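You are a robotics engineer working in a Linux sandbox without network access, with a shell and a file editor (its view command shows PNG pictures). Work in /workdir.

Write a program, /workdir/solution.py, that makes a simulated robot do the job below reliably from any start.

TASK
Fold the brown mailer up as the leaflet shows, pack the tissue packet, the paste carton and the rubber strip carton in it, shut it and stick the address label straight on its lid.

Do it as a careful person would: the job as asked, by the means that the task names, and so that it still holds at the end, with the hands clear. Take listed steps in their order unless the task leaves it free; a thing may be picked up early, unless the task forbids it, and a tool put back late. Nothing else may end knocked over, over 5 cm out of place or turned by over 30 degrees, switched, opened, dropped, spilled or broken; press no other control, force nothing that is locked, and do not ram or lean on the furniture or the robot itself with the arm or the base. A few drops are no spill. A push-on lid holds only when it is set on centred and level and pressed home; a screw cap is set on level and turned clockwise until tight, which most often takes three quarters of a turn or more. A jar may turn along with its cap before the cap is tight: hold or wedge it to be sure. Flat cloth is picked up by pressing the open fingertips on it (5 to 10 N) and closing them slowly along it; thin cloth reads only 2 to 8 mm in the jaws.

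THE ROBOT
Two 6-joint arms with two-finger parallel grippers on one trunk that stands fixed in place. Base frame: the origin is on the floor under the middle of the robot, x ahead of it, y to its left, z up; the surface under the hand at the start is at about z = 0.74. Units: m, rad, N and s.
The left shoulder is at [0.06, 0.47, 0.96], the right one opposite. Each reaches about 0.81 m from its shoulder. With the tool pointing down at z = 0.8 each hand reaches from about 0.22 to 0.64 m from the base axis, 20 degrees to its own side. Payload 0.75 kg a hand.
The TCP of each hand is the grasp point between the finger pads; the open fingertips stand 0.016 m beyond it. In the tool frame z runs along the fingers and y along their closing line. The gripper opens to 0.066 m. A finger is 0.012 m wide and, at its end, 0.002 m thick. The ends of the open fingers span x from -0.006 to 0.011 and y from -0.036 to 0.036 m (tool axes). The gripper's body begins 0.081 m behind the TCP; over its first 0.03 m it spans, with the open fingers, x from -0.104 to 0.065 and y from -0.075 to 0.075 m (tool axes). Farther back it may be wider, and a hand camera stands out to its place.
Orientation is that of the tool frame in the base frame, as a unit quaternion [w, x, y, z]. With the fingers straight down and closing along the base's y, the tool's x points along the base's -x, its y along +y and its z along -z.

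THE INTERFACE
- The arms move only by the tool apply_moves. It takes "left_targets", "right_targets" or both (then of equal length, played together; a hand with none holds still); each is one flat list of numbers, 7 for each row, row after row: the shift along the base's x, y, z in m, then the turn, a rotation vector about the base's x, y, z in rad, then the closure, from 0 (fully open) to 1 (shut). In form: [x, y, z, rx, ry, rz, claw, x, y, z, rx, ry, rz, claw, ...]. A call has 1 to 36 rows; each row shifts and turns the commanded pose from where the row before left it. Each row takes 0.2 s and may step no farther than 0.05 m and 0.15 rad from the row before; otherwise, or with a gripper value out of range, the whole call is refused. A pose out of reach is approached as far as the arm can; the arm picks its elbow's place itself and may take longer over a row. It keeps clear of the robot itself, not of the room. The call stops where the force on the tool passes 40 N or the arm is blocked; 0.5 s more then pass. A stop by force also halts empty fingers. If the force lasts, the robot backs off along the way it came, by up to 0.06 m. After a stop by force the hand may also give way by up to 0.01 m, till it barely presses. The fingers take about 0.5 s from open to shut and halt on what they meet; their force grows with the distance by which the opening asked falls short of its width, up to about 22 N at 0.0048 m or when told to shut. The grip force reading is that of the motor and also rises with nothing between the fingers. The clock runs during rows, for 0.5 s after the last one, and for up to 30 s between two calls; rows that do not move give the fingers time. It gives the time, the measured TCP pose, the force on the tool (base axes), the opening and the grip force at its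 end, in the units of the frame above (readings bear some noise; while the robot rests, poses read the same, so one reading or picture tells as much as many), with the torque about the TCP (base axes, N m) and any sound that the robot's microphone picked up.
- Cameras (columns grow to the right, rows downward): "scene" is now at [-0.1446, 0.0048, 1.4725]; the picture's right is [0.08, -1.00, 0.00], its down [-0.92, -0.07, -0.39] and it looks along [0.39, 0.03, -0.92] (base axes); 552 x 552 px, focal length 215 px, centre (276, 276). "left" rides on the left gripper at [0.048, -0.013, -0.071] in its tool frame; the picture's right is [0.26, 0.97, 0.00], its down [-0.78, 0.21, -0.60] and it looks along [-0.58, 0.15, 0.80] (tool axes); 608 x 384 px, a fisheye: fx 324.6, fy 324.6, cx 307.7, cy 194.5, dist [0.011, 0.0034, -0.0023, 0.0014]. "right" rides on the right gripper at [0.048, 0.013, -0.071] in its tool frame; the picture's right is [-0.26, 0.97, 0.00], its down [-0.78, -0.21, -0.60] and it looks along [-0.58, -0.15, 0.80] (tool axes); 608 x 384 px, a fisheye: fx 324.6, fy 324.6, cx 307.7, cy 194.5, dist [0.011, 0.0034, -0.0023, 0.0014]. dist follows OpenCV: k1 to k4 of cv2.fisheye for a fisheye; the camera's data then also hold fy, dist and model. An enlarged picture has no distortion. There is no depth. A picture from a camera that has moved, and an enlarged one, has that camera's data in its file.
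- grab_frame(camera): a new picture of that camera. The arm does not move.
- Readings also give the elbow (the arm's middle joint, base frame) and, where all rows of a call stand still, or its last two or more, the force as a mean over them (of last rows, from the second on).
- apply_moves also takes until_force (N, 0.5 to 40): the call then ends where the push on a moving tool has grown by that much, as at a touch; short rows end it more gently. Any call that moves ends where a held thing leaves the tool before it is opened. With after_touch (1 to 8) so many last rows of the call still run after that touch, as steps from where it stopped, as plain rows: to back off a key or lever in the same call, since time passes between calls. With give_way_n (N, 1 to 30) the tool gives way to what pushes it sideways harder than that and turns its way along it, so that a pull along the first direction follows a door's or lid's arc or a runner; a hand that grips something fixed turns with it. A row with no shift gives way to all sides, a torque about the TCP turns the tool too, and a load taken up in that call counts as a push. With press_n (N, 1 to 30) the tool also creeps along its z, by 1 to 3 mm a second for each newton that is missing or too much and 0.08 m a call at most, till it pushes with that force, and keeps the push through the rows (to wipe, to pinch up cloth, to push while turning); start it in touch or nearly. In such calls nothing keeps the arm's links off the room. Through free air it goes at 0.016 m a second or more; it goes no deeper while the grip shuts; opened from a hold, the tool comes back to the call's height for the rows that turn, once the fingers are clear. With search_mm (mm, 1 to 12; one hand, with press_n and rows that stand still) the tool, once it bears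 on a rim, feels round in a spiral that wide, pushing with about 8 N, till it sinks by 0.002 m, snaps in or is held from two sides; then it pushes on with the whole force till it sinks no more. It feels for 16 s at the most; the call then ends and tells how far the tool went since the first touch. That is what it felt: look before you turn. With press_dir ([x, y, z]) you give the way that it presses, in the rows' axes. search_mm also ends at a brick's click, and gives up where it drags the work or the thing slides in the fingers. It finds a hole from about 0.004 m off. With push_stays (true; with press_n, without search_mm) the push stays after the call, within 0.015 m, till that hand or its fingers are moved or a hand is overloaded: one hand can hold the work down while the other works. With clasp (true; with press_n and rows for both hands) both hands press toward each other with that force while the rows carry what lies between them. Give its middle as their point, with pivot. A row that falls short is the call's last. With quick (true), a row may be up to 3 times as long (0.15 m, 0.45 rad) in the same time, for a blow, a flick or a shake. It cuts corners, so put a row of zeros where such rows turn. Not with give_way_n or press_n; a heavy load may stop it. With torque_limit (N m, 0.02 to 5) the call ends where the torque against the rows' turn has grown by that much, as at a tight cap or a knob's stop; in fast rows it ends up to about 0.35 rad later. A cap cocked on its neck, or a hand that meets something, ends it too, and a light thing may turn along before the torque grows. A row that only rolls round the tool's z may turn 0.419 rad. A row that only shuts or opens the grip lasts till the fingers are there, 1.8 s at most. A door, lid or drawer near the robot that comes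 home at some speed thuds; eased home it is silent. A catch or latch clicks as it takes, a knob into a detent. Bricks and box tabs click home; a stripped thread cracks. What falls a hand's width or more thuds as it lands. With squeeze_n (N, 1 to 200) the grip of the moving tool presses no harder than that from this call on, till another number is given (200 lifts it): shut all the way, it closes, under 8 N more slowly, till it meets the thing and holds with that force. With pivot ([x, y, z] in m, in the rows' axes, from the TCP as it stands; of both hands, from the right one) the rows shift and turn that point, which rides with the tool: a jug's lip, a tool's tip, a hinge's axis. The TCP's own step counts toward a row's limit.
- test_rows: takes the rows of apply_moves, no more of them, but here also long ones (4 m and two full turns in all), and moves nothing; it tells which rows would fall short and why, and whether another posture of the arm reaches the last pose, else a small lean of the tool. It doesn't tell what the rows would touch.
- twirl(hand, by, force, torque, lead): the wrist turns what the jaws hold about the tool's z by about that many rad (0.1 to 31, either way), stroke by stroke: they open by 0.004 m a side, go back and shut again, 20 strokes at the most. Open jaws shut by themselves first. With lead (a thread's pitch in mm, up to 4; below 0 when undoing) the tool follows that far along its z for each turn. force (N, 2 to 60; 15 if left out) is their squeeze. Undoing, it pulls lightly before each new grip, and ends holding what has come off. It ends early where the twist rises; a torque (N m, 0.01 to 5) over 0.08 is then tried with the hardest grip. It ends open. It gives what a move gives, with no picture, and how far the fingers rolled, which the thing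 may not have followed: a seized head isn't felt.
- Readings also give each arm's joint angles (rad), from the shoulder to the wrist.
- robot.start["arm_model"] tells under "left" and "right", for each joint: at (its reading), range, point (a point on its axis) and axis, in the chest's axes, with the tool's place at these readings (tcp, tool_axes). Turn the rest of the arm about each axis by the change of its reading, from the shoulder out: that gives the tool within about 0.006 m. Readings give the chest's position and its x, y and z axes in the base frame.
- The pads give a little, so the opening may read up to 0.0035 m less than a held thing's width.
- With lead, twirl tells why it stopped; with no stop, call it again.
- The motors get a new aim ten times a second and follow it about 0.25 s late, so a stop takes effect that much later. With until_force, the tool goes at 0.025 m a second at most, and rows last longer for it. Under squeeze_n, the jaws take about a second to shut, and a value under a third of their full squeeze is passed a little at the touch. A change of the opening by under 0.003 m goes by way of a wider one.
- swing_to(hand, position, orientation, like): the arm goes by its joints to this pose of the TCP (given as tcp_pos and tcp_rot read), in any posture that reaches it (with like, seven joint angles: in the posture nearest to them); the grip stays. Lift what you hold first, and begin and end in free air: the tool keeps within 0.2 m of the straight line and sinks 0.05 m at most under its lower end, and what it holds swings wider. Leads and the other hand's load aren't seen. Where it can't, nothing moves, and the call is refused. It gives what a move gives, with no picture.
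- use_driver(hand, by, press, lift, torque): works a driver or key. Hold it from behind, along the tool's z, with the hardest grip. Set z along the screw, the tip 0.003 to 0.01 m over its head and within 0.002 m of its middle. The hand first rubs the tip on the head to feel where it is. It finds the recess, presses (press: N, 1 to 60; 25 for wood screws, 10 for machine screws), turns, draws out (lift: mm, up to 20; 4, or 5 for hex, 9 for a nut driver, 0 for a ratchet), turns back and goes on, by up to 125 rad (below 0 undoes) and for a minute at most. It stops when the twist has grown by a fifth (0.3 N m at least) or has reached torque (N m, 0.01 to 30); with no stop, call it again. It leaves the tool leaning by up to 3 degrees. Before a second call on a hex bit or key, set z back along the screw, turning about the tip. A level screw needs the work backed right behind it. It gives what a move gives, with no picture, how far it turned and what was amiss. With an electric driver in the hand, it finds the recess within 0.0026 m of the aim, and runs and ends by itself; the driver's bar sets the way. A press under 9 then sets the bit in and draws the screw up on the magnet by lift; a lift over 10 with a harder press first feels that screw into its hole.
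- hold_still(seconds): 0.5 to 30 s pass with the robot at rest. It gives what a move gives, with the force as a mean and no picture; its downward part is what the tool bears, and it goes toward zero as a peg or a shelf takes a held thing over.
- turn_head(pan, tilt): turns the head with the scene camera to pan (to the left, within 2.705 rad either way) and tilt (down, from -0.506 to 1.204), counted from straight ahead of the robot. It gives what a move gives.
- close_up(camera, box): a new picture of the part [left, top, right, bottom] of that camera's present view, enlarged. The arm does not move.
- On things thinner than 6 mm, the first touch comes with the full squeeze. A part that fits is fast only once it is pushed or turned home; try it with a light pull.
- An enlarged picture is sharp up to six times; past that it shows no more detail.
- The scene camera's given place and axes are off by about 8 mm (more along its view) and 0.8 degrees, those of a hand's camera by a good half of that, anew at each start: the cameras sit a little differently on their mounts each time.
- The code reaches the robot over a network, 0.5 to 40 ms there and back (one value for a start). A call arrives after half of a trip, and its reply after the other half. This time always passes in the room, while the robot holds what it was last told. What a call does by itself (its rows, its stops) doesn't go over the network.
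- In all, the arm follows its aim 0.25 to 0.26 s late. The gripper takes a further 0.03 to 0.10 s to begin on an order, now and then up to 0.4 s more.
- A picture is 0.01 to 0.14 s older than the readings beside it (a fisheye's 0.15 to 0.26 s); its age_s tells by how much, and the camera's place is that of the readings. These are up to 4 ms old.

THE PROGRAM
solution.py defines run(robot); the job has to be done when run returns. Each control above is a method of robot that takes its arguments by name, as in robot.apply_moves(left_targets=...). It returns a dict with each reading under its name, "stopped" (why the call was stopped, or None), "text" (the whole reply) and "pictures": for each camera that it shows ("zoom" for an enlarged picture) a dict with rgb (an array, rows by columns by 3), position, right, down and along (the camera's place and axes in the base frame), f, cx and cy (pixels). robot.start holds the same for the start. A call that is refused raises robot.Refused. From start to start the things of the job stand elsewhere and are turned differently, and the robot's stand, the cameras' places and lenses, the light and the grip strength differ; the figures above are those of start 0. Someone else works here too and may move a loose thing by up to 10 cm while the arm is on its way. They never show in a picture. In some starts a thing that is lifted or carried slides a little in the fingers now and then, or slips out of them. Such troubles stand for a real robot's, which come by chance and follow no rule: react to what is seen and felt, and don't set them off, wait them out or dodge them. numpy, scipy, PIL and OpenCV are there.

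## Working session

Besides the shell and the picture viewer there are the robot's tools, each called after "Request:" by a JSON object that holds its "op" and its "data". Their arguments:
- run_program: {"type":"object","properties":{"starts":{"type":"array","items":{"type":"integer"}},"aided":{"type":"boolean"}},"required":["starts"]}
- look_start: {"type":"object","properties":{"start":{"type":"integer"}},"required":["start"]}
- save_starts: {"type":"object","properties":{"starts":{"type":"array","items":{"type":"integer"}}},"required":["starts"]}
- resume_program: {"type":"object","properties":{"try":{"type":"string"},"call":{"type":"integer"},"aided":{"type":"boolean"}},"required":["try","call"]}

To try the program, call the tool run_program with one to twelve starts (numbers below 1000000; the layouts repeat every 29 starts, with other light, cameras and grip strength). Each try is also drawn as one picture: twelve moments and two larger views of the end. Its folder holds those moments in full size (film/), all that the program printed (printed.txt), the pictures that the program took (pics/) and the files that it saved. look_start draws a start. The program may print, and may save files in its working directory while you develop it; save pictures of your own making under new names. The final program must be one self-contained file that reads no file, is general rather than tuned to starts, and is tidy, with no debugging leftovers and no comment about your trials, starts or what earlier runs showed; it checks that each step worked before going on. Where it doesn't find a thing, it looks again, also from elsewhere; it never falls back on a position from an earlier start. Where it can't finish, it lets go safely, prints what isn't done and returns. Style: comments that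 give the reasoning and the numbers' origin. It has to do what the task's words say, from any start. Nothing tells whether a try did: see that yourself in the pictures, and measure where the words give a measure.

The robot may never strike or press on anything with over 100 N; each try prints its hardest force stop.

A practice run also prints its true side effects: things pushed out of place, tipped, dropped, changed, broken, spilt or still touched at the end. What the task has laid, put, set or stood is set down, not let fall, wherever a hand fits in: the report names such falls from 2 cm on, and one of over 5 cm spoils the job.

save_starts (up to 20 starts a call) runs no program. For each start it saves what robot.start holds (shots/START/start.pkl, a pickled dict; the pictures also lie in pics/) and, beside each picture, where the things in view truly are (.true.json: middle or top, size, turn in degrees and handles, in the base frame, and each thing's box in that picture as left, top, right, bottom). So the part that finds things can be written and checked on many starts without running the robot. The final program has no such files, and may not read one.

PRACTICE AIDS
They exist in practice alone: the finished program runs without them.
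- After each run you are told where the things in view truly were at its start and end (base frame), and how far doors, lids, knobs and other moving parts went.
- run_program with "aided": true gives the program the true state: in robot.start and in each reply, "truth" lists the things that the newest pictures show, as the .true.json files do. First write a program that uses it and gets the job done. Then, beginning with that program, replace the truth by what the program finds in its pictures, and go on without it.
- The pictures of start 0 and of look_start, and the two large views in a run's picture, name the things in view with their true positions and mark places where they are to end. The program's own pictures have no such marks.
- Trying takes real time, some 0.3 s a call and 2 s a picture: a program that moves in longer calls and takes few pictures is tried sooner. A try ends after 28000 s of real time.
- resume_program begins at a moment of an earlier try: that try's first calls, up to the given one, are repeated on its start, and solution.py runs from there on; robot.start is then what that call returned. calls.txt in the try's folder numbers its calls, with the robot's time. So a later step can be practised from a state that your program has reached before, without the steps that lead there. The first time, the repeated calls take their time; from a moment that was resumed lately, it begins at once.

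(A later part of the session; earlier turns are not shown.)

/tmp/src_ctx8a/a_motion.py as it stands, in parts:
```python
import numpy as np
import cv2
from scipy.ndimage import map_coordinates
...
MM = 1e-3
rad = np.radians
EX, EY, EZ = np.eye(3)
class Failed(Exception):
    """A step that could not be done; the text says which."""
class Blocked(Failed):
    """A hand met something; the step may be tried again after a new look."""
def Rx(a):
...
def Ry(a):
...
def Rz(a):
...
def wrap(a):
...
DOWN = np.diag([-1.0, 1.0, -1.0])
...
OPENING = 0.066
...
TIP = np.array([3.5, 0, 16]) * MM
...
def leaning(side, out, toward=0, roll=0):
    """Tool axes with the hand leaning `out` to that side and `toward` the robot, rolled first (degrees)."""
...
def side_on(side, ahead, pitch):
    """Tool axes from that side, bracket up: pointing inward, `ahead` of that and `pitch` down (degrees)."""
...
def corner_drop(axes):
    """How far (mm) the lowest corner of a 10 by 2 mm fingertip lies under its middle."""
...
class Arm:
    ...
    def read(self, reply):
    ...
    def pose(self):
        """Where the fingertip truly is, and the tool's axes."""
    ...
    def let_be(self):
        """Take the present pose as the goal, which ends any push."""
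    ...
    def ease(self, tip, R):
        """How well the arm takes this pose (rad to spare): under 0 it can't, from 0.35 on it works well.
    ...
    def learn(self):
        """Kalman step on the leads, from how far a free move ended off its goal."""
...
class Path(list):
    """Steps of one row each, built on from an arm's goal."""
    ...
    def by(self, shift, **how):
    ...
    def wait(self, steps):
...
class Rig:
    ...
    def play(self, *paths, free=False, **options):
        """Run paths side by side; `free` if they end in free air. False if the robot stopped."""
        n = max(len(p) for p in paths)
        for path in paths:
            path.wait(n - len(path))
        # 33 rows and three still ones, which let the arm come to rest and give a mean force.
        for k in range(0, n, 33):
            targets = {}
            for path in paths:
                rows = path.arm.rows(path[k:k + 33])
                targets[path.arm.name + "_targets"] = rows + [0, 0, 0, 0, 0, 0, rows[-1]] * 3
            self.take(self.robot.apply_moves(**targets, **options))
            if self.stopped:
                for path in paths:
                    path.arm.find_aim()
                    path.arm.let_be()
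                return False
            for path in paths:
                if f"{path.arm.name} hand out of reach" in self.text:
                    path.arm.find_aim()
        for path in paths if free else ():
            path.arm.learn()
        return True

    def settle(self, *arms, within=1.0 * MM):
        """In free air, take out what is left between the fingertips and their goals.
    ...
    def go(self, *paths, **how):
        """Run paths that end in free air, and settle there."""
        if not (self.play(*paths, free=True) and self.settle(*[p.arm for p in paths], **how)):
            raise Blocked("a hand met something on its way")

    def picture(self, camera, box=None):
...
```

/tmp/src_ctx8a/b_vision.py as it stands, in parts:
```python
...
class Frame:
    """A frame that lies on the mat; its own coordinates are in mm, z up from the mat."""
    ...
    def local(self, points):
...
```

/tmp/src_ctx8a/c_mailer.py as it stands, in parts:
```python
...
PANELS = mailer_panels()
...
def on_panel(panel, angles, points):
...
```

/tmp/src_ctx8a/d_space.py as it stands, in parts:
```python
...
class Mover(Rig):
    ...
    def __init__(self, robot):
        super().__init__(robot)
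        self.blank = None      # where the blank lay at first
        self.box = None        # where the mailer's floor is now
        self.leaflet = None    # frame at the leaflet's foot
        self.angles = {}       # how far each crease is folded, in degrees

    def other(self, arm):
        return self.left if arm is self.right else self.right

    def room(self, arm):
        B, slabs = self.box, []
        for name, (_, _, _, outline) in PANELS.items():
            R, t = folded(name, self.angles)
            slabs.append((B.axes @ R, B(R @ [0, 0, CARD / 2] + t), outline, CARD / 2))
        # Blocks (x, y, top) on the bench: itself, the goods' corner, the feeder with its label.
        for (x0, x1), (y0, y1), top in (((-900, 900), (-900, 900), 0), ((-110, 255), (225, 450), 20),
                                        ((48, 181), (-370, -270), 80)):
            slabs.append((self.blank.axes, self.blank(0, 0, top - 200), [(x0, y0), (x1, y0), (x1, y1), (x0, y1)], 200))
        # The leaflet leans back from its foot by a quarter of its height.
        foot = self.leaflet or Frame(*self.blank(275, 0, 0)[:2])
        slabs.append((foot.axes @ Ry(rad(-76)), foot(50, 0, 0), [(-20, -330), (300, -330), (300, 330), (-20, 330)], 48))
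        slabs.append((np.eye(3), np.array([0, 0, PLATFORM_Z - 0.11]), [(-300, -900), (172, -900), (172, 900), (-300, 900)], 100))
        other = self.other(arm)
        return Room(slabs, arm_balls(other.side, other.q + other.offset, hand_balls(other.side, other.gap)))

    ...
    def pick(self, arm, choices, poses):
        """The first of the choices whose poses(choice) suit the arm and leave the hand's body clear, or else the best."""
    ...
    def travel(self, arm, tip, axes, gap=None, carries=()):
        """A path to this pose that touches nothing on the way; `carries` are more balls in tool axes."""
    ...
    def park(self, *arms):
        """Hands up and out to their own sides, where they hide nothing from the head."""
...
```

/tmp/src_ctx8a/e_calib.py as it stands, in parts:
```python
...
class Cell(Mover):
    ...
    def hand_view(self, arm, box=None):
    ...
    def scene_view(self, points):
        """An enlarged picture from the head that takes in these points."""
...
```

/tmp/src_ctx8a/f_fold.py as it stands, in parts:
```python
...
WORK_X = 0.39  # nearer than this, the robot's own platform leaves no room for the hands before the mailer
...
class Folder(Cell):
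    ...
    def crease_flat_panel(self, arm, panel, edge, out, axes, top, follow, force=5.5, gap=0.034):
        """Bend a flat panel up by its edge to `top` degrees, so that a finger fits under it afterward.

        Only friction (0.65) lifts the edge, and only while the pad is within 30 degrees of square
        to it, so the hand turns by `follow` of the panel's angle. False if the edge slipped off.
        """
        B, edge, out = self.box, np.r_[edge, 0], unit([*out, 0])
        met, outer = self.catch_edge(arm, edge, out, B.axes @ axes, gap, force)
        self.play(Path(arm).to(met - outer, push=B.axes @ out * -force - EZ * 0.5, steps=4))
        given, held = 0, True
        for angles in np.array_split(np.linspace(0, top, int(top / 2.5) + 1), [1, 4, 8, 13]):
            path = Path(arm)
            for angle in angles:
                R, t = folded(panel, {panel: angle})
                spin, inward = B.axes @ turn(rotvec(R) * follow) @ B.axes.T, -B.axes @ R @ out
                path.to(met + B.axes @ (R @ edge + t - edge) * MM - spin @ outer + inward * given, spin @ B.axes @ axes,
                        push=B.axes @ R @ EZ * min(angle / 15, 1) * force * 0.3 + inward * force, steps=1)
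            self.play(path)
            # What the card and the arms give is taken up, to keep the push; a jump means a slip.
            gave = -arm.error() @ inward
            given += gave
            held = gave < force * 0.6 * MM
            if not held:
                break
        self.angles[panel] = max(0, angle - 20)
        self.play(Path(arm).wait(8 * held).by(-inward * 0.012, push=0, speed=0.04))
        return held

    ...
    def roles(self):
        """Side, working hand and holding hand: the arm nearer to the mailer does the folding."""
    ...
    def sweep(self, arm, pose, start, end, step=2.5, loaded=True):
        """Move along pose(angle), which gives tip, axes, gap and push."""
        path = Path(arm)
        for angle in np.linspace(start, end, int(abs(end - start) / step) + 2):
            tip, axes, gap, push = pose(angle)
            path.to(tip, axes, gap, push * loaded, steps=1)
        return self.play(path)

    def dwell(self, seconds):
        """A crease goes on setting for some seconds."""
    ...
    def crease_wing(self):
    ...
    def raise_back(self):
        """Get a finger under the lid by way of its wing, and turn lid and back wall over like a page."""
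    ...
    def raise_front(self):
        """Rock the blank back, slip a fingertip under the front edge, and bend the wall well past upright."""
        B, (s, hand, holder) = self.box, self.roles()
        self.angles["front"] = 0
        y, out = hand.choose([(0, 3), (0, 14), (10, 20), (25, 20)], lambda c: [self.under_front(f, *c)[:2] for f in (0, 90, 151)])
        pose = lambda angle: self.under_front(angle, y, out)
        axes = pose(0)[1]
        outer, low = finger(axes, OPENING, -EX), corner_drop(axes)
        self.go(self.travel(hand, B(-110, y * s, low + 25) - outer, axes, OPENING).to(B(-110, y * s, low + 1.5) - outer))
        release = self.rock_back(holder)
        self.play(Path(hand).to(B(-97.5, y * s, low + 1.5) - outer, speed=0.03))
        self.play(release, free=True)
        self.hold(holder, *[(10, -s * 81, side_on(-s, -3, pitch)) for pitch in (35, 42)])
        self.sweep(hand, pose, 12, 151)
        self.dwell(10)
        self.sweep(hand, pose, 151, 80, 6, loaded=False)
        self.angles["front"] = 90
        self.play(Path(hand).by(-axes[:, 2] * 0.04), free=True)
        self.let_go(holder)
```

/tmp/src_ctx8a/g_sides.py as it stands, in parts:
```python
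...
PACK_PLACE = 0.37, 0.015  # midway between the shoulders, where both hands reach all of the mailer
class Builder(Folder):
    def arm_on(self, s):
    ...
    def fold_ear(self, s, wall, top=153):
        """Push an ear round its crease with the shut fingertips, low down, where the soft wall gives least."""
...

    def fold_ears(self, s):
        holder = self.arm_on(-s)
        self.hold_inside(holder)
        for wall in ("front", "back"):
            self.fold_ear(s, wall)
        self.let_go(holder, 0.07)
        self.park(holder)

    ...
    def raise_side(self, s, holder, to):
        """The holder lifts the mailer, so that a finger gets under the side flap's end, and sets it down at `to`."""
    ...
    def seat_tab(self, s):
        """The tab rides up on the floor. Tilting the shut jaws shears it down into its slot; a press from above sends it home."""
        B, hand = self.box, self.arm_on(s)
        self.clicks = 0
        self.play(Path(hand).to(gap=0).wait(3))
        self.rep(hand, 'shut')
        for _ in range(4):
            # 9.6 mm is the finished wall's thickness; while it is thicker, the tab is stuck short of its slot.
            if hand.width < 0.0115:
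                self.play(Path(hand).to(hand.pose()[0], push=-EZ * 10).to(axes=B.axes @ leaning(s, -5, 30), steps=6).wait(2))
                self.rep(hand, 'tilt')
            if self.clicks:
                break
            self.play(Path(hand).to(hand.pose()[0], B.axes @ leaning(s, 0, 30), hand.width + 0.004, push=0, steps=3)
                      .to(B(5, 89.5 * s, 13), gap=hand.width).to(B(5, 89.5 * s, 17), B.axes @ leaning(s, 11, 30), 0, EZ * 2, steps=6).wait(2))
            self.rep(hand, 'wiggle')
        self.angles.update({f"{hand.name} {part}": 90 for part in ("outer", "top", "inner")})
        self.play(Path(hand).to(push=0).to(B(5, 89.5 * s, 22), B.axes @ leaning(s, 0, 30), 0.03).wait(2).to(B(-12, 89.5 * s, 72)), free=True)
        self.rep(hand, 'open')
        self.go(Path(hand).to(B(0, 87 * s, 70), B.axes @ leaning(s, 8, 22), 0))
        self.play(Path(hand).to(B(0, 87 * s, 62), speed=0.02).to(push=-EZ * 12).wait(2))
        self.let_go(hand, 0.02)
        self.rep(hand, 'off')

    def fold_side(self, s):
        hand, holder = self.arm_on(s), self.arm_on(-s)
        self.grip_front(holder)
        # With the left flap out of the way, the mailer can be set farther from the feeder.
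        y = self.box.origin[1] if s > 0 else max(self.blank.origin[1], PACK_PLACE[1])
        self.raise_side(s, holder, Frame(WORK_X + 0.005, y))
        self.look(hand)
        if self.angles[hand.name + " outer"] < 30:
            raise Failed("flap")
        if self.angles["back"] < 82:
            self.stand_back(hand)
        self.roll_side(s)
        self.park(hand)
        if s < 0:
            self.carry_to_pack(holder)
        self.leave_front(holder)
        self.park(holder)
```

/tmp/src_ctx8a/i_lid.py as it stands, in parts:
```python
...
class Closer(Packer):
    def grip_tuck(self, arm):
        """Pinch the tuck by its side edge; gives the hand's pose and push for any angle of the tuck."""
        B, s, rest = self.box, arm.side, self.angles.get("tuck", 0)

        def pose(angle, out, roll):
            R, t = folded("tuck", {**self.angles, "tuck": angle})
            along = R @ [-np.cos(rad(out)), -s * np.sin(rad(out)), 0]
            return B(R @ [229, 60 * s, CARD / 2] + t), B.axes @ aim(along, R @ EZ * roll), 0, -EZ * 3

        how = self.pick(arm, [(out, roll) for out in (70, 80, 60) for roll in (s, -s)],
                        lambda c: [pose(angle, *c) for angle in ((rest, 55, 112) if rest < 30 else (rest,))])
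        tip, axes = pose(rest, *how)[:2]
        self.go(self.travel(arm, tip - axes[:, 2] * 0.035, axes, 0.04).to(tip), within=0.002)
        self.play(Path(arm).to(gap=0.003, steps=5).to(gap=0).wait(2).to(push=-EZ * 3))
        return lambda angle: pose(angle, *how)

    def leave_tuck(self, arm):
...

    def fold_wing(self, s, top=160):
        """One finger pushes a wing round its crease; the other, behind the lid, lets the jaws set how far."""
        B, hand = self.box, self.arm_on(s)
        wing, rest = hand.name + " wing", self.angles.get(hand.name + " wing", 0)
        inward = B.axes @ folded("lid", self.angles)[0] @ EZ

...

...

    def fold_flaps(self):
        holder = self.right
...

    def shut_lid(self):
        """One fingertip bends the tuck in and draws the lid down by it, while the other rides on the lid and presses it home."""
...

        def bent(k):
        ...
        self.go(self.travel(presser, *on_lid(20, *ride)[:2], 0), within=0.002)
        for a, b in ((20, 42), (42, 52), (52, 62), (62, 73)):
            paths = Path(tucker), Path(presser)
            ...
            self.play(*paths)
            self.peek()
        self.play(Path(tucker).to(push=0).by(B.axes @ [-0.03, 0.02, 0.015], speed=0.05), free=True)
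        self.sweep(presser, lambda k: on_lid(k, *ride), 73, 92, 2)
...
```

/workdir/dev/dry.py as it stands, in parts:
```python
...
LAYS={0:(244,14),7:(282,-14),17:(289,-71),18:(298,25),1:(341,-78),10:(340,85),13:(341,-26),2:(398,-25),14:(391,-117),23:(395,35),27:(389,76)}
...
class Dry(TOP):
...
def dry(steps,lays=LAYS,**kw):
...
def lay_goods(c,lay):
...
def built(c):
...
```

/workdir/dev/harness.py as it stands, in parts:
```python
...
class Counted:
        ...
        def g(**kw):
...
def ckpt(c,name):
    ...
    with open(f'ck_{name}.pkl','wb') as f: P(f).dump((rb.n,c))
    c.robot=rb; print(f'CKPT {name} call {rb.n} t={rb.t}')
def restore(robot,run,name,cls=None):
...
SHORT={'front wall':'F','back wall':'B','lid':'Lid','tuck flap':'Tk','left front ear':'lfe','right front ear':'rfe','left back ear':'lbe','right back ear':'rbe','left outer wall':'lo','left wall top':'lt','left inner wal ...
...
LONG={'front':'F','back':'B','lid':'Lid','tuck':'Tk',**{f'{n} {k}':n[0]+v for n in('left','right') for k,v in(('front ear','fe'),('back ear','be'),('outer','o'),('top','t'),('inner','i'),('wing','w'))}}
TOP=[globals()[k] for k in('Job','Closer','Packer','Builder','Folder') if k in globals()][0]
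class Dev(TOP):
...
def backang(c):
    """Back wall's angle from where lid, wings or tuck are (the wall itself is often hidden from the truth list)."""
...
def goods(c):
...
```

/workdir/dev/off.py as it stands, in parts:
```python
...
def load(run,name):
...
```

View /workdir/my/a.png

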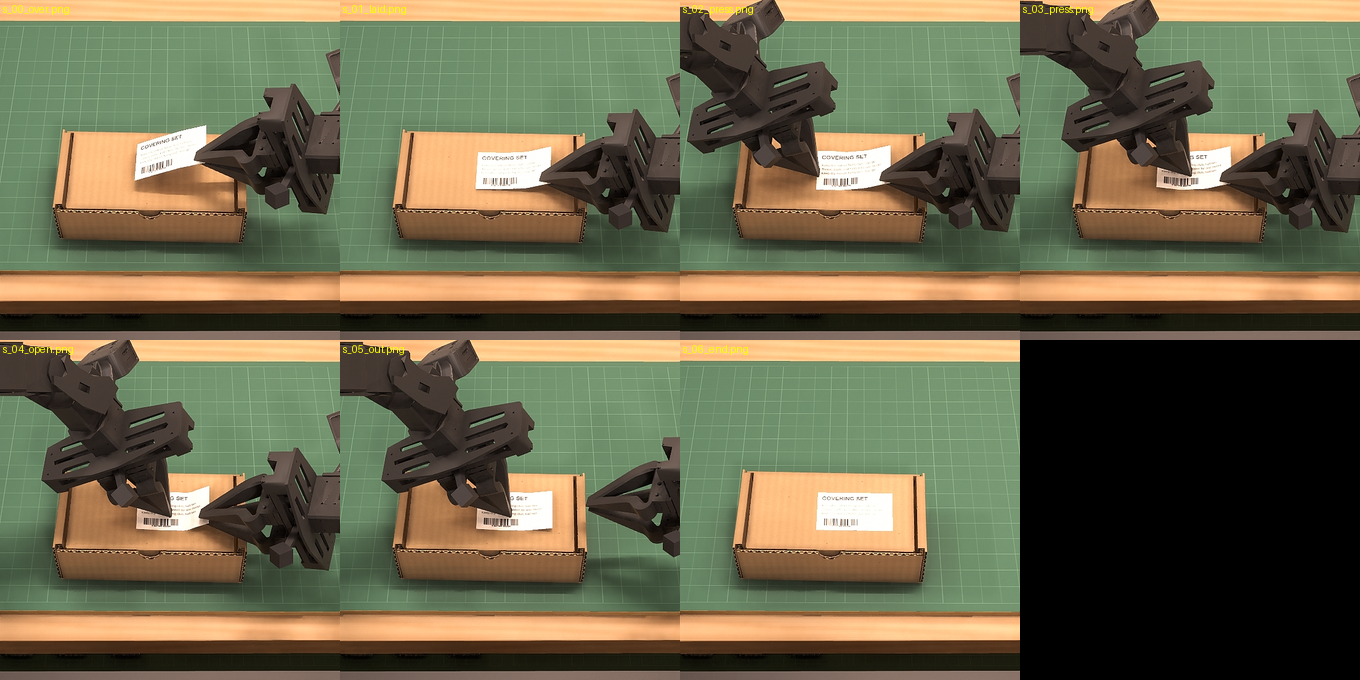

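```bash
cd /workdir
cat > src/h_pack.py <<'EOF'


# ---------------------------------------------------------------- packing

# name: its place in the mailer (x, y in mm), whether the jaws span its length, and how far the hand
# leans toward the robot there to fit between front wall and lid. The places leave 6 mm between the
# goods and to where wings and tuck come down.
PLACES = {"tissue packet": ((27, 0), False, 26),
          "paste carton": ((-4, 29), False, 13),
          "rubber strip carton": ((-16, -44), True, 5)}
CLEAR_Y = 255  # mm left of the blank's middle: the side flap's 214, and room for a finger at its end


class Packer(Builder):

    def room_for_fingers(self, name, axes, gap):
        """How far (mm) the open fingers stay from the other goods when they take this one."""
        at = self.goods[name]
        fingers = at.origin + np.array([axes @ [x * MM, s * (gap / 2 + 0.008), 0] for s in (1, -1) for x in (-9, 9)])
        return min([30] + [apart(other, frame, fingers).min() for other, frame in self.goods.items() if other != name])

    def plan_move(self, name, places):
        """Hand poses to take a thing and set it down at the first of the (frame, tilt, height, lengthwise) that suits."""
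        at, size = self.goods[name], GOODS[name]

        def poses(choice):
            (to, tilt, height, lengthwise), half, turned, lean = choice
            grasp = Rz(rad(90 * lengthwise + half)) @ Ry(rad(lean)) @ DOWN
            low, there = 6 + corner_drop(grasp), tilt @ to.axes @ Rz(rad(turned)) @ grasp
            # The camera sees the whole thing from 30 mm to its own side.
            return [(at(0, 0, 65) + at.axes @ grasp[:, 0] * 0.03, at.axes @ grasp), (at(0, 0, low), at.axes @ grasp),
                    (to(0, 0, 95 if height else 50), there), (to(0, 0, height or low + 0.5), there)]

        free = lambda lengthwise: self.room_for_fingers(name, at.axes @ Rz(rad(90 * lengthwise)), size[1 - lengthwise] * MM + 0.012) > 0
        choice = self.pick(self.left, [(place, half, turned, lean) for place in sorted(places, key=lambda place: not free(place[3]))
                                       for lean in (0, 15, -15, 26, -26) for half in (0, 180) for turned in (0, 180)], poses)
        return poses(choice), size[1 - choice[0][3]] * MM

    def move_thing(self, name, places):
        hand = self.left
        for _ in range(4):
            (view, grip, over, down), width = self.plan_move(name, places)
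            self.go(self.travel(hand, *view, OPENING), within=0.003)
            # It may have been moved meanwhile; if only a little, the hand can go on from here.
            was = self.goods[name]
            self.spot(name)
            at = self.goods[name]
            if np.linalg.norm(at.origin - was.origin) < 0.012 and abs(wrap(at.yaw - was.yaw)) < 0.15:
                break
        else:
            raise Failed(f"the {name} doesn't stay in one place")
        tip, axes = at(was.local(grip[0])), at.axes @ was.axes.T @ grip[1]
        gap = min(OPENING, width + 0.01 + np.clip(self.room_for_fingers(name, axes, width + 0.01), 0, 7) * 2 * MM)
        self.go(Path(hand).to(tip + EZ * 0.02, axes, gap))
        self.go(Path(hand).to(tip, speed=0.05), within=0.0015)
        self.play(Path(hand).to(gap=width - 0.002, steps=5).to(gap=width - 0.008).wait(2).by(EZ * 0.02, speed=0.05), free=True)
        self.carried = name
        self.check_grip(width)
        balls = [[*(TIP + axes.T @ at.axes @ [x * MM, 0, 0]), 0.016] for x in np.linspace(-0.4, 0.4, 5) * GOODS[name][0]]
        self.go(self.travel(hand, *over, carries=balls), within=0.0015)
        self.check_grip(width)
        self.note("over " + name)
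        self.go(Path(hand).to(*down, speed=0.05), within=0.002)
        self.play(Path(hand).to(gap=width + 0.004, steps=4).wait(2).by(-down[1][:, 2] * 0.03, speed=0.05).to(over[0]), free=True)
        self.carried = None

    def check_grip(self, width):
        # The pads' give makes the opening read up to 3.5 mm less than the thing's width.
        if not width - 0.0055 < self.left.width < width + 0.004:
            name, self.carried = self.carried, None
            raise Blocked(f"the {name} isn't in the fingers")

    def in_the_way(self, name):
        return name in self.goods and self.blank.local(footprint(name, self.goods[name]))[:, 1].min() < CLEAR_Y

    def set_aside(self, name):
        """Move a thing that lies where the flaps and hands must go to a free part of the mat."""
        spots = []
        for x in range(-80, 231, 15):
            for y in range(280, 411, 15):
                for yaw in (0, np.pi / 2):
                    to = Frame(*self.blank(x, y, 0)[:2], self.blank.yaw + yaw)
                    edge = footprint(name, to)
                    low, high = self.blank.local(edge).min(0), self.blank.local(edge).max(0)
                    if low[0] > -100 and high[0] < 245 and low[1] > CLEAR_Y + 8 and high[1] < 425 and to.origin[0] > 0.3:
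                        room = min([32] + [apart(other, frame, edge).min() for other, frame in self.goods.items() if other != name])
                        spots.append((np.linalg.norm(to.origin - self.goods[name].origin) - room * 0.03, to))
        spots.sort(key=lambda spot: spot[0])
        self.move_thing(name, [(to, np.eye(3), 0, lengthwise) for _, to in spots[:12:3] for lengthwise in (False, True)[:1 + (GOODS[name][0] < 55)]])

    def pack(self, name):
        B, (place, lengthwise, toward) = self.box, PLACES[name]
        tilt = B.axes @ Rx(rad(-8 * lengthwise)) @ Ry(rad(-toward)) @ B.axes.T
        # Any lower, the fingers' thick parts would meet the walls; the things sink the last 12 mm.
        self.move_thing(name, [(Frame(*B(*place, 0)[:2], B.yaw + np.pi / 2), tilt, 21 + 3 * lengthwise, lengthwise)])
EOF
cat >> src/c_mailer.py <<'EOF'


# ---------------------------------------------------------------- the other things (mm)

GOODS = {"tissue packet": (120, 30, 16), "paste carton": (84, 26, 18), "rubber strip carton": (52, 40, 16)}
LABEL = (45, 76)
LABEL_Z = 75  # on its feeder


def footprint(name, frame):
    """Points along the outline of one of the goods."""
    along = np.linspace(-0.5, 0.5, 9)
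    return frame(np.array([p for a in along for b in (-0.5, 0.5) for p in ([a, b, 0], [b, a, 0])]) * GOODS[name])


def apart(name, frame, points):
    """How far (mm) points lie outside a thing's outline."""
    return (abs(frame.local(points)) - np.array(GOODS[name]) / 2)[:, :2].max(1)
EOF
cat > src/j_label.py <<'EOF'


# ---------------------------------------------------------------- the label

LABEL_PLACE = 1.5, -20  # its middle on the lid, as the leaflet's view from above shows it
PINCH = -16, -30        # on its overhanging corner, clear of the feeder's peeling plate


class Labeller(Closer):

    def label_hand(self, frame, pitch):
        """Jaws one over the other, from the right and turned away from the plate; the label bends only along its length."""
        return frame.axes @ Rx(rad(-pitch)) @ side_on(-1, 16, 0) @ Rz(np.pi / 2)

    def take_label(self):
        hand = self.right
        for _ in range(4):
            was = self.label
            self.go(self.travel(hand, was(PINCH[0] - 5, PINCH[1] - 40, LABEL_Z + 45), self.label_hand(was, 25), 0.05), within=0.002)
            self.spot_label()
            if np.linalg.norm(self.label.origin - was.origin) < 0.012:
                break
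        tip, axes = self.label(*PINCH, LABEL_Z), self.label_hand(self.label, 10)
        self.go(Path(hand).to(tip - axes[:, 2] * 0.03, axes, 0.02))
        self.go(Path(hand).to(tip, speed=0.04))
        self.play(Path(hand).to(gap=0.003, steps=5).to(gap=0).wait(3))
        if hand.width > 0.002:
            raise Blocked("the fingers caught the feeder with the label")
        # Lifted by one end, it peels off with under 1 N.
        self.play(Path(hand).by(self.label.axes @ [0, 0.006, 0.026], speed=0.015).by(self.label.axes @ [-0.015, 0.005, 0.025], speed=0.04), free=True)
        self.carried = "label"

    def dab(self, y, stay=False):
        B, hand = self.box, self.left
        self.go(self.travel(hand, B(LABEL_PLACE[0], y, 72), B.axes @ leaning(1, 30), 0), within=0.002)
        self.play(Path(hand).to(B(LABEL_PLACE[0], y, 60), speed=0.025).to(push=-EZ * 5).wait(4))
        if not stay:
            self.play(Path(hand).to(push=0).by(EZ * 0.012), free=True)

    def stick_label(self):
        """Lay the label on from its free end, hold it down, and slide the finger out from under its glue."""
        B, hand, (x, y) = self.box, self.right, LABEL_PLACE
        # Held at 22 degrees it hangs at 27, its free end 6 mm short of where it will lie and 30 mm under the fingers.
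        tip, axes = B(x + PINCH[0], y + PINCH[1] + 7, 103), self.label_hand(B, 22)
        self.go(self.travel(hand, tip, axes, carries=[[0, 0, z, 0.025] for z in (0.04, 0.07)]))
        hangs = self.label_in_hand(Frame(*B(x, y, 0)[:2], B.yaw))
        spin = Rz(B.yaw - hangs.yaw)
        tip = B(x, y + 2, 0) + spin @ (hand.pose()[0] - hangs.origin)
        self.go(Path(hand).to(tip, spin @ axes, speed=0.05))
        self.play(Path(hand).by(-EZ * 0.014, speed=0.02).by(B.axes @ [0, -0.004, -0.013], speed=0.015).by(B.axes @ [0, -0.002, -0.01], speed=0.015))
        for along in (31, 19, 7):
            self.dab(y + along)
        self.dab(y - 6, stay=True)
        self.play(Path(hand).by(EZ * 0.003, gap=0.008, steps=4).wait(2).by(B.axes @ [0, -0.015, 0.002], speed=0.015)
                  .by(B.axes @ [0, -0.03, 0.02]), free=True)
        self.carried = None
        self.play(Path(self.left).to(push=0).by(EZ * 0.012), free=True)
        self.park(hand)
        for along in (-19, -31):
            self.dab(y + along)
EOF
cat > src/k_job.py <<'EOF'


# ---------------------------------------------------------------- the job

class Job(Labeller):

    def get_clear(self):
        """After a mishap: end any push, let go, and draw both hands straight back."""
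        for arm in self.arms:
            arm.let_be()
            if arm.goal[2] < 0.95:
                path = Path(arm).to(gap=min(OPENING, arm.width + 0.012)).wait(2)
                tip = arm.goal - arm.goal_axes[:, 2] * 0.04 + EZ * 0.01
                with suppress(Failed):
                    self.play(path.to(tip if arm.ease(tip, arm.goal_axes) > 0 else arm.goal + EZ * 0.04, speed=0.05))
                arm.let_be()
        self.carried = None

    def achieve(self, what, done, step, survey=None, tries=4):
        """Do a step, look, and do it again for as long as the look shows it undone."""
        for attempt in range(tries + 1):
            if done():
                return
            if attempt == tries:
                raise Failed(what)
            try:
                step()
            except Failed as mishap:
                print(f"{what}: {mishap}")
                self.get_clear()
            self.look()
            if survey:
                survey()

    def work(self):
        angle = lambda panel: self.angles.get(panel, 0)
        self.calibrate()
        self.find_leaflet()
        self.find_goods()
        for name in GOODS:
            self.achieve(f"moving the {name} out of the way", lambda: not self.in_the_way(name), lambda: self.set_aside(name), self.find_goods)
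        self.mark("aside")
        wing = self.roles()[1].name + " wing"
        self.achieve("folding the back wall up", lambda: angle("back") > 70,
                     lambda: self.raise_back() if angle(wing) > 10 or angle("back") > 8 else self.crease_wing(), tries=7)
        self.mark("back")
        self.achieve("folding the front wall up", lambda: angle("front") > 70, self.raise_front)
        self.mark("walls")
        for hand in self.arms:
            self.achieve(f"folding the {hand.name} ears in", lambda: not self.open_ears(hand.side), lambda: self.fold_ears(hand.side))
        self.mark("ears")
        for hand in self.arms:
            self.achieve(f"folding the {hand.name} side wall", lambda: min(angle(f"{hand.name} {part}") for part in ("outer", "top", "inner")) > 75,
                         lambda: self.fold_side(hand.side))
            self.mark(hand.name)
        self.find_goods()
        for name in GOODS:
            self.achieve(f"packing the {name}", lambda: name not in self.goods, lambda: self.pack(name), self.find_goods)
        self.mark("packed")
        self.achieve("folding the lid's tuck and wings", lambda: angle("tuck") > 45 and not self.open_wings(), self.fold_flaps)
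        self.mark("flaps")
        self.achieve("shutting the lid", lambda: angle("back") + angle("lid") > 173, self.shut_lid)
        self.mark("shut")
        self.find_label()
        self.achieve("sticking the label on", lambda: self.label is None, lambda: (self.take_label(), self.stick_label()), self.find_label)
EOF
python3 - <<'EOF'
def sub(p,*pairs):
    s=open(p).read()
    for a,b in pairs:
        assert a in s,(p,a); s=s.replace(a,b)
    open(p,'w').write(s)
sub('/workdir/src/a_motion.py',("import numpy as np\n","from contextlib import suppress\n\nimport numpy as np\n"),
 ('''`free` if they end in free air. False if the robot stopped."""''','''`free` if they end in free air."""'''),
 ("                return False\n            for path in paths:\n                if f","                raise Blocked(self.stopped)\n            for path in paths:\n                if f"),
 ("            path.arm.learn()\n        return True\n","            path.arm.learn()\n"),
 ("        if not (self.play(*paths, free=True) and self.settle(*[p.arm for p in paths], **how)):","        self.play(*paths, free=True)\n        if not self.settle(*[p.arm for p in paths], **how):"))
sub('/workdir/src/d_space.py',("        self.angles = {}       # how far each crease is folded, in degrees\n","        self.angles = {}       # how far each crease is folded, in degrees\n        self.goods = {}        # frames of the goods that lie outside the mailer\n        self.label = None      # frame under the label while it is on its feeder\n        self.carried = None\n"),
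 ("        # Blocks (x, y, top) on the bench: itself, the goods' corner, the feeder with its label.\n        for (x0, x1), (y0, y1), top in (((-900, 900), (-900, 900), 0), ((-110, 255), (225, 450), 20),\n                                        ((48, 181), (-370, -270), 80)):\n            slabs.append((self.blank.axes, self.blank(0, 0, top - 200), [(x0, y0), (x1, y0), (x1, y1), (x0, y1)], 200))\n",
  "        # Blocks (frame, x, y, top): the bench, the feeder behind its label, the goods.\n        feeder = self.label or Frame(*self.blank(70, -320, 0)[:2])\n        blocks = [(self.blank, (-900, 900), (-900, 900), 0), (feeder, (-22, 115), (-52, 52), 80)]\n        blocks += [(at, *(np.outer(GOODS[name][:2], [-0.5, 0.5])), 20) for name, at in self.goods.items() if name != self.carried]\n        for frame, (x0, x1), (y0, y1), top in blocks:\n            slabs.append((frame.axes, frame(0, 0, top - 200), [(x0, y0), (x1, y0), (x1, y1), (x0, y1)], 200))\n"))
sub('/workdir/src/f_fold.py',("        return self.play(path)","        self.play(path)"),("(10, -s * 81, side_on","(10, -s * 74, side_on"))
sub('/workdir/src/g_sides.py',('''        for wall in ("front", "back"):
            self.fold_ear(s, wall)
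''','''        for wall in self.open_ears(s):
            self.fold_ear(s, wall)
'''),("    def fold_ears(self, s):",'''    def open_ears(self, s):
        return [wall for wall in ("front", "back") if self.angles.get(f"{self.arm_on(s).name} {wall} ear", 0) < 74]

    def fold_ears(self, s):'''),
 ("        self.rep(hand, 'shut')\n",""),("                self.rep(hand, 'tilt')\n",""),("            self.rep(hand, 'wiggle')\n",""),("        self.rep(hand, 'open')\n",""),("        self.rep(hand, 'off')\n",""),
 ('''        self.raise_side(s, holder, Frame(WORK_X + 0.005, y))
        self.look(hand)
        if self.angles[hand.name + " outer"] < 30:
            raise Failed("flap")
''','''        if self.angles.get(hand.name + " outer", 0) < 30:
            self.raise_side(s, holder, Frame(WORK_X + 0.005, y))
        self.look(hand)
        if self.angles[hand.name + " outer"] < 30:
            raise Blocked("the flap didn't rise")
'''))
sub('/workdir/src/i_lid.py',("            self.peek()\n        self.play(Path(tucker)","        self.play(Path(tucker)"),("        self.peek()\n",""),("((20, 42), (42, 52), (52, 62), (62, 73))","((20, 46), (46, 73))"))
s=open('/workdir/src/i_lid.py').read(); a=s.index("    def fold_flaps"); b=s.index("    def shut_lid")
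s=s[:a]+'''    def open_wings(self):
        """Sides whose wing would land on the side wall: it has 1.4 mm to spare when square."""
        return [arm.side for arm in self.arms if self.angles.get(arm.name + " wing", 0) < 90.5]

    def fold_flaps(self):
        """One hand folds the tuck, or holds the lid by it, while the other folds its wing."""
        s = (self.open_wings() or [1])[0]
        holder, rest = self.arm_on(-s), self.angles.get("tuck", 0)
        tuck = self.grip_tuck(holder)
        if rest < 45:
            # No farther than the lid's closing will bend it, for its spring is what holds the lid shut.
            self.sweep(holder, tuck, rest, 110, 4)
            self.dwell(4)
            self.sweep(holder, tuck, 110, 55, 5)
            self.angles["tuck"] = 55
        if self.open_wings():
            # A wing rests 0.64 degrees farther for each degree more that it was bent.
            rest = self.angles.get(self.arm_on(s).name + " wing", 0)
            self.fold_wing(s, 160 + (95 - rest) / 0.64 if rest > 80 else 160)
        self.leave_tuck(holder)

'''+s[b:]
s=s.replace("def fold_wing(self, s, top=160)","def fold_wing(self, s, top)").replace("if rest < 30 else (rest,)","if rest < 45 else (rest,)")
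open('/workdir/src/i_lid.py','w').write(s)
EOF
cat >> dev/harness.py <<'EOF'

def vdata(v): return dict(png=cv2.imencode('.png',v.rgb)[1],position=v.place,right=v.axes[:,0],down=v.axes[:,1],along=v.axes[:,2],f=v.f[0],fy=v.f[1],cx=v.centre[0]+.5,cy=v.centre[1]+.5,dist=v.dist)
def fr(f): return None if f is None else (*f.origin[:2],f.yaw)
def log(c,kind,v,**kw):
    pickle.dump(dict(kind=kind,view=vdata(v),n=c.robot.n,box=fr(c.box),blank=fr(c.blank),angles=dict(c.angles),goods={k:fr(f) for k,f in c.goods.items()},label=fr(c.label),arms=[(a.q+a.offset,a.width) for a in c.arms],truth=c.robot.truth,off=c.truth_off,**kw),open('d_%03d_%s.pkl'%(c.robot.n,kind),'wb'))
def extent(c):
    P=np.concatenate([on_panel(k,c.angles,[[*p,0] for p in v[3]]) for k,v in PANELS.items()])
    return c.box(np.concatenate([P+[25*i,25*j,0] for i in(1,-1) for j in(1,-1)]))
def tframe(c,name,add=0):
    t=c.robot.truth[name]; return Frame(*(np.array(t['centre'][:2])+c.truth_off),rad(t['yaw']+add))
class Aided(Dev):
    """All finding from the truth; pictures are logged for the vision's development."""
    said={}
    def calibrate(c):
        TOP.calibrate(c); c.truth0=c.robot.truth['brown mailer']['centre'][:2]; c.truth_off=c.blank.origin[:2]-np.array(c.truth0); print('blank',c.blank.origin[:2]/MM,'off',c.truth_off/MM)
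    def find_leaflet(c):
        log(c,'bg',c.scene_view(np.array([[0.5,0.33,0.75],[0.5,-0.33,0.75],[0.85,0,0.75]])))
        if c.truth0[0]<0.26: c.leaflet=Frame(*c.blank(360,0,0)[:2])
        elif c.truth0[0]<0.29: c.leaflet=Frame(*c.blank(295,0,0)[:2])
    def look(c,*arms,tag=''):
        c.park(*arms); v=c.scene_view(extent(c)); c.picture('scene'); log(c,'look',v); m=c.robot.truth['brown mailer']
        c.box=tframe(c,'brown mailer',90)
        for k,s in LONG.items():
            t=c.robot.truth.get('brown mailer '+{v:n for n,v in SHORT.items()}[s])
            if t and (t['n']>=c.robot.n-2 or k not in c.angles): c.angles[k]=t['now']
        if np.isfinite(backang(c)): c.angles['back']=backang(c)
        print(' L%d'%c.robot.n,' '.join('%s=%.0f'%(LONG[k],v) for k,v in c.angles.items() if abs(v-c.said.get(k,0))>2.5),'(%.0f %.0f %.0f)'%(*c.box.origin[:2]/MM,np.degrees(c.box.yaw)))
        c.said={k:v if abs(v-c.said.get(k,0))>2.5 else c.said.get(k,0) for k,v in c.angles.items()}
        if m['tilt']>12: print('TILT',m['tilt']); raise SystemExit
    def find_goods(c):
        log(c,'goods',c.scene_view(c.blank([[-110,100,0],[255,100,0],[-110,470,0],[255,470,0]]))); c.picture('scene')
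        c.goods={k:tframe(c,k) for k in GOODS if abs(c.box.local(tframe(c,k).origin)[1])>90}
    def spot(c,name):
        log(c,'spot',c.hand_view(c.left),name=name); f=tframe(c,name); c.goods[name]=f
    def note(c,tag):
        log(c,'over',c.hand_view(c.left),name=c.carried)
    def find_label(c):
        log(c,'label',c.scene_view(c.blank([[-30,-220,75],[170,-220,75],[-30,-420,75],[170,-420,75]]))); c.picture('scene')
        f=tframe(c,'address label',90); c.label=f if abs(c.box.local(f.origin)[1])>90 else None
        if c.label is None: print('label at',c.box.local(f.origin)[:2],np.degrees(f.yaw-c.box.yaw).round(),c.robot.truth['address label']['foot_top_z'])
    def spot_label(c):
        log(c,'spotlabel',c.hand_view(c.right)); c.label=tframe(c,'address label',90)
    def label_in_hand(c,guess):
        log(c,'hangs',c.scene_view(c.box([[70,70,100],[-70,-110,60]]))); f=tframe(c,'address label',90); print('hangs',guess.local(f.origin)[:2],np.degrees(f.yaw-guess.yaw).round()); return f
    def mark(c,name):
        if name=='packed': print('  ',*['%s%s%.0f/%s'%(k[0],c.box.local(tframe(c,k).origin)[:2],np.degrees(tframe(c,k).yaw-c.box.yaw)%180,c.robot.truth[k]['tilt']) for k in GOODS])
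        ckpt(c,name)
EOF
sed -i "s/for k in('Job','Closer'/for k in('Job','Labeller','Closer'/; s/print(f'CKPT {name} call {rb.n} t={rb.t}')/print(f'CKPT {name} {rb.n}')/" dev/harness.py
cat > dev/e8.py <<'EOF'
def run(robot):
    c=Aided(Counted(robot)); c.robot.strict=False
    try: c.work()
    except Failed as e: print('NOT DONE',e)
    finally: open('full.txt','w').write('')
EOF
cat > /tmp/p10.py <<'EOF'
exec(open('/workdir/dev/dry.py').read())
import json
for lay in range(29):
    t=[t for t in json.load(open(glob.glob(f'/workdir/shots/{lay}/pics/*scene.true.json')[0]))['things'] if t['name']=='brown mailer'][0]; LAYS[lay]=(t['centre'][0]*1000,t['centre'][1]*1000)
_n=Dry.note
Dry.note=lambda c,*a: _n(c,*a) if len(a)>1 else None
Dry.spot=lambda c,n:None; Dry.check_grip=lambda c,w:None; Dry.spot_label=lambda c:None; Dry.label_in_hand=lambda c,g:g
_p=Dry.plan_move
def pm(c,name,places):
    r=_p(c,name,places); c.last=r
    room=c.room_for_fingers(name,r[0][1][1],r[1]+0.01)
    if room<2: print('   tight',name,round(room))
    return r
Dry.plan_move=pm
def steps(c):
    c.goods={}; c.label=None; c.carried=None; lay_goods(c,c.lay)
    for k in GOODS:
        if c.in_the_way(k):
            at=c.goods[k]; c.set_aside(k); (v,g,o,d),w=c.last; R=d[1]@g[1].T@at.axes; c.goods[k]=Frame(*d[0][:2],np.arctan2(R[1,0],R[0,0])); c.look()
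    built(c); c.box=Frame(*PACK_PLACE)
    for k in GOODS: c.pack(k); del c.goods[k]; c.look()
    c.angles.update({'lid':92,'tuck':88,'back':90,'left wing':94,'right wing':94}); c.label=Frame(*c.blank(70,-320,0)[:2]); c.take_label(); c.stick_label(); c.look()
dry(steps,eval(sys.argv[1]))
EOF
./build.sh; nproc; (for r in "range(0,8)" "range(8,15)" "range(15,22)" "range(22,29)"; do python3 /tmp/p10.py "$r" 2>&1 | cut -c1-330 > "/tmp/o_$r" & done; wait; cat /tmp/o_range*)
```

```text
2
0 200s take_label:1538 r f-/label=6 ; take_label:1539 r f-/label=-2 ; take_label:1543 r f-/label=-2 
1 199s take_label:1538 r f-/label=6 ; take_label:1539 r f-/label=-2 ; take_label:1543 r f-/label=-2 
2 184s move_thing:1367 l rail/Lid=2 ; move_thing:1368 l rail/Lid=2 ; take_label:1538 r f-/label=6 ; take_label:1539 r f-/label=-2 ; take_label:1543 r f-/label=-2 
3 228s take_label:1538 r f-/label=6 ; take_label:1539 r f-/label=-2 ; take_label:1543 r f-/label=-2 
4 205s take_label:1538 r f-/label=6 ; take_label:1539 r f-/label=-2 ; take_label:1543 r f-/label=-2 
5 196s take_label:1538 r f-/label=6 ; take_label:1539 r f-/label=-2 ; take_label:1543 r f-/label=-2 
6 212s move_thing:1364 l ease=0.3 q[-0.5  0.9  0.6 -0.   1.3  1.9] x1000; take_label:1538 r f-/label=6 ; take_label:1539 r f-/label=-2 ; take_label:1543 r f-/label=-2 
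7 228s move_thing:1364 l ease=0.25 q[-0.5 -0.1  2.5  0.   0.7 -2.9] x1000; take_label:1538 r f-/label=6 ; take_label:1539 r f-/label=-2 ; take_label:1543 r f-/label=-2 
15 212s move_thing:1359 l plate/lw=2 ; move_thing:1360 l plate/lw=2 ; move_thing:1364 l ease=0.13 q[-1.1  0.7  0.4  0.2  1.7  1.9] x1000; take_label:1538 r f-/label=6 ; take_label:1539 r f-/label=-2 ; take_label:1543 r f-/label=-2 
16 205s move_thing:1358 l ease=0.3 q[-0.5  1.1  0.7 -0.4  1.   0.9] x514; move_thing:1359 l ease=0.27 q[-0.5  1.1  0.7 -0.4  1.   1. ] x514; move_thing:1360 l ease=0.27 q[-0.5  1.1  0.7 -0.4  1.   1. ] x514; take_label:1538 r f-/label=6 ; take_label:1539 r f-/label=-2 ; take_label:1543 r f-/label=-2 
17 218s take_label:1538 r f-/label=6 ; take_label:1539 r f-/label=-2 ; take_label:1543 r f-/label=-2 
18 239s take_label:1538 r f-/label=6 ; take_label:1539 r f-/label=-2 ; take_label:1543 r f-/label=-2 
19 216s take_label:1538 r f-/label=6 ; take_label:1539 r f-/label=-2 ; take_label:1543 r f-/label=-2 
20 202s take_label:1538 r f-/label=6 ; take_label:1539 r f-/label=-2 ; take_label:1543 r f-/label=-2 
21 208s take_label:1538 r f-/label=6 ; take_label:1539 r f-/label=-2 ; take_label:1543 r f-/label=-2 
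22 212s move_thing:1364 l ease=0.3 q[-1.   0.6  0.6  0.2  1.8 -2.5] x1000; take_label:1538 r f-/label=6 ; take_label:1539 r f-/label=-2 ; take_label:1543 r f-/label=-2 
23 244s steps:21 l ease=0.1 q[-1.1  0.9  0.4 -0.1  1.5  0.2] x1000; take_label:1538 r f-/label=6 ; take_label:1539 r f-/label=-2 ; take_label:1543 r f-/label=-2 
24 180s take_label:1538 r f-/label=6 ; take_label:1539 r f-/label=-2 ; take_label:1543 r f-/label=-2 
25 202s take_label:1538 r f-/label=6 ; take_label:1539 r f-/label=-2 ; take_label:1543 r f-/label=-2 
26 207s move_thing:1364 l ease=0.3 q[-0.4  0.6  0.6  0.   1.8  0.7] x1000; take_label:1538 r f-/label=6 ; take_label:1539 r f-/label=-2 ; take_label:1543 r f-/label=-2 
27 211s take_label:1538 r f-/label=6 ; take_label:1539 r f-/label=-2 ; take_label:1543 r f-/label=-2 
28 209s take_label:1538 r f-/label=6 ; take_label:1539 r f-/label=-2 ; take_label:1543 r f-/label=-2 
8 227s take_label:1538 r f-/label=6 ; take_label:1539 r f-/label=-2 ; take_label:1543 r f-/label=-2 
9 202s move_thing:1364 l ease=0.14 q[-0.1  0.8  0.4  0.2  1.5 -0.7] x1000; take_label:1538 r f-/label=6 ; take_label:1539 r f-/label=-2 ; take_label:1543 r f-/label=-2 
10 210s take_label:1538 r f-/label=6 ; take_label:1539 r f-/label=-2 ; take_label:1543 r f-/label=-2 
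11 216s move_thing:1364 l ease=0.25 q[-0.2  0.6  1.1  0.1  1.2  2.9] x1000; take_label:1538 r f-/label=6 ; take_label:1539 r f-/label=-2 ; take_label:1543 r f-/label=-2 
12 209s take_label:1538 r f-/label=6 ; take_label:1539 r f-/label=-2 ; take_label:1543 r f-/label=-2 
13 237s move_thing:1364 l ease=0.29 q[-0.3  0.8  0.7 -0.   1.7  2.9] x1000; take_label:1538 r f-/label=6 ; take_label:1539 r f-/label=-2 ; take_label:1543 r f-/label=-2 
14 199s take_label:1538 r f-/label=6 ; take_label:1539 r f-/label=-2 ; take_label:1543 r f-/label=-2 
```

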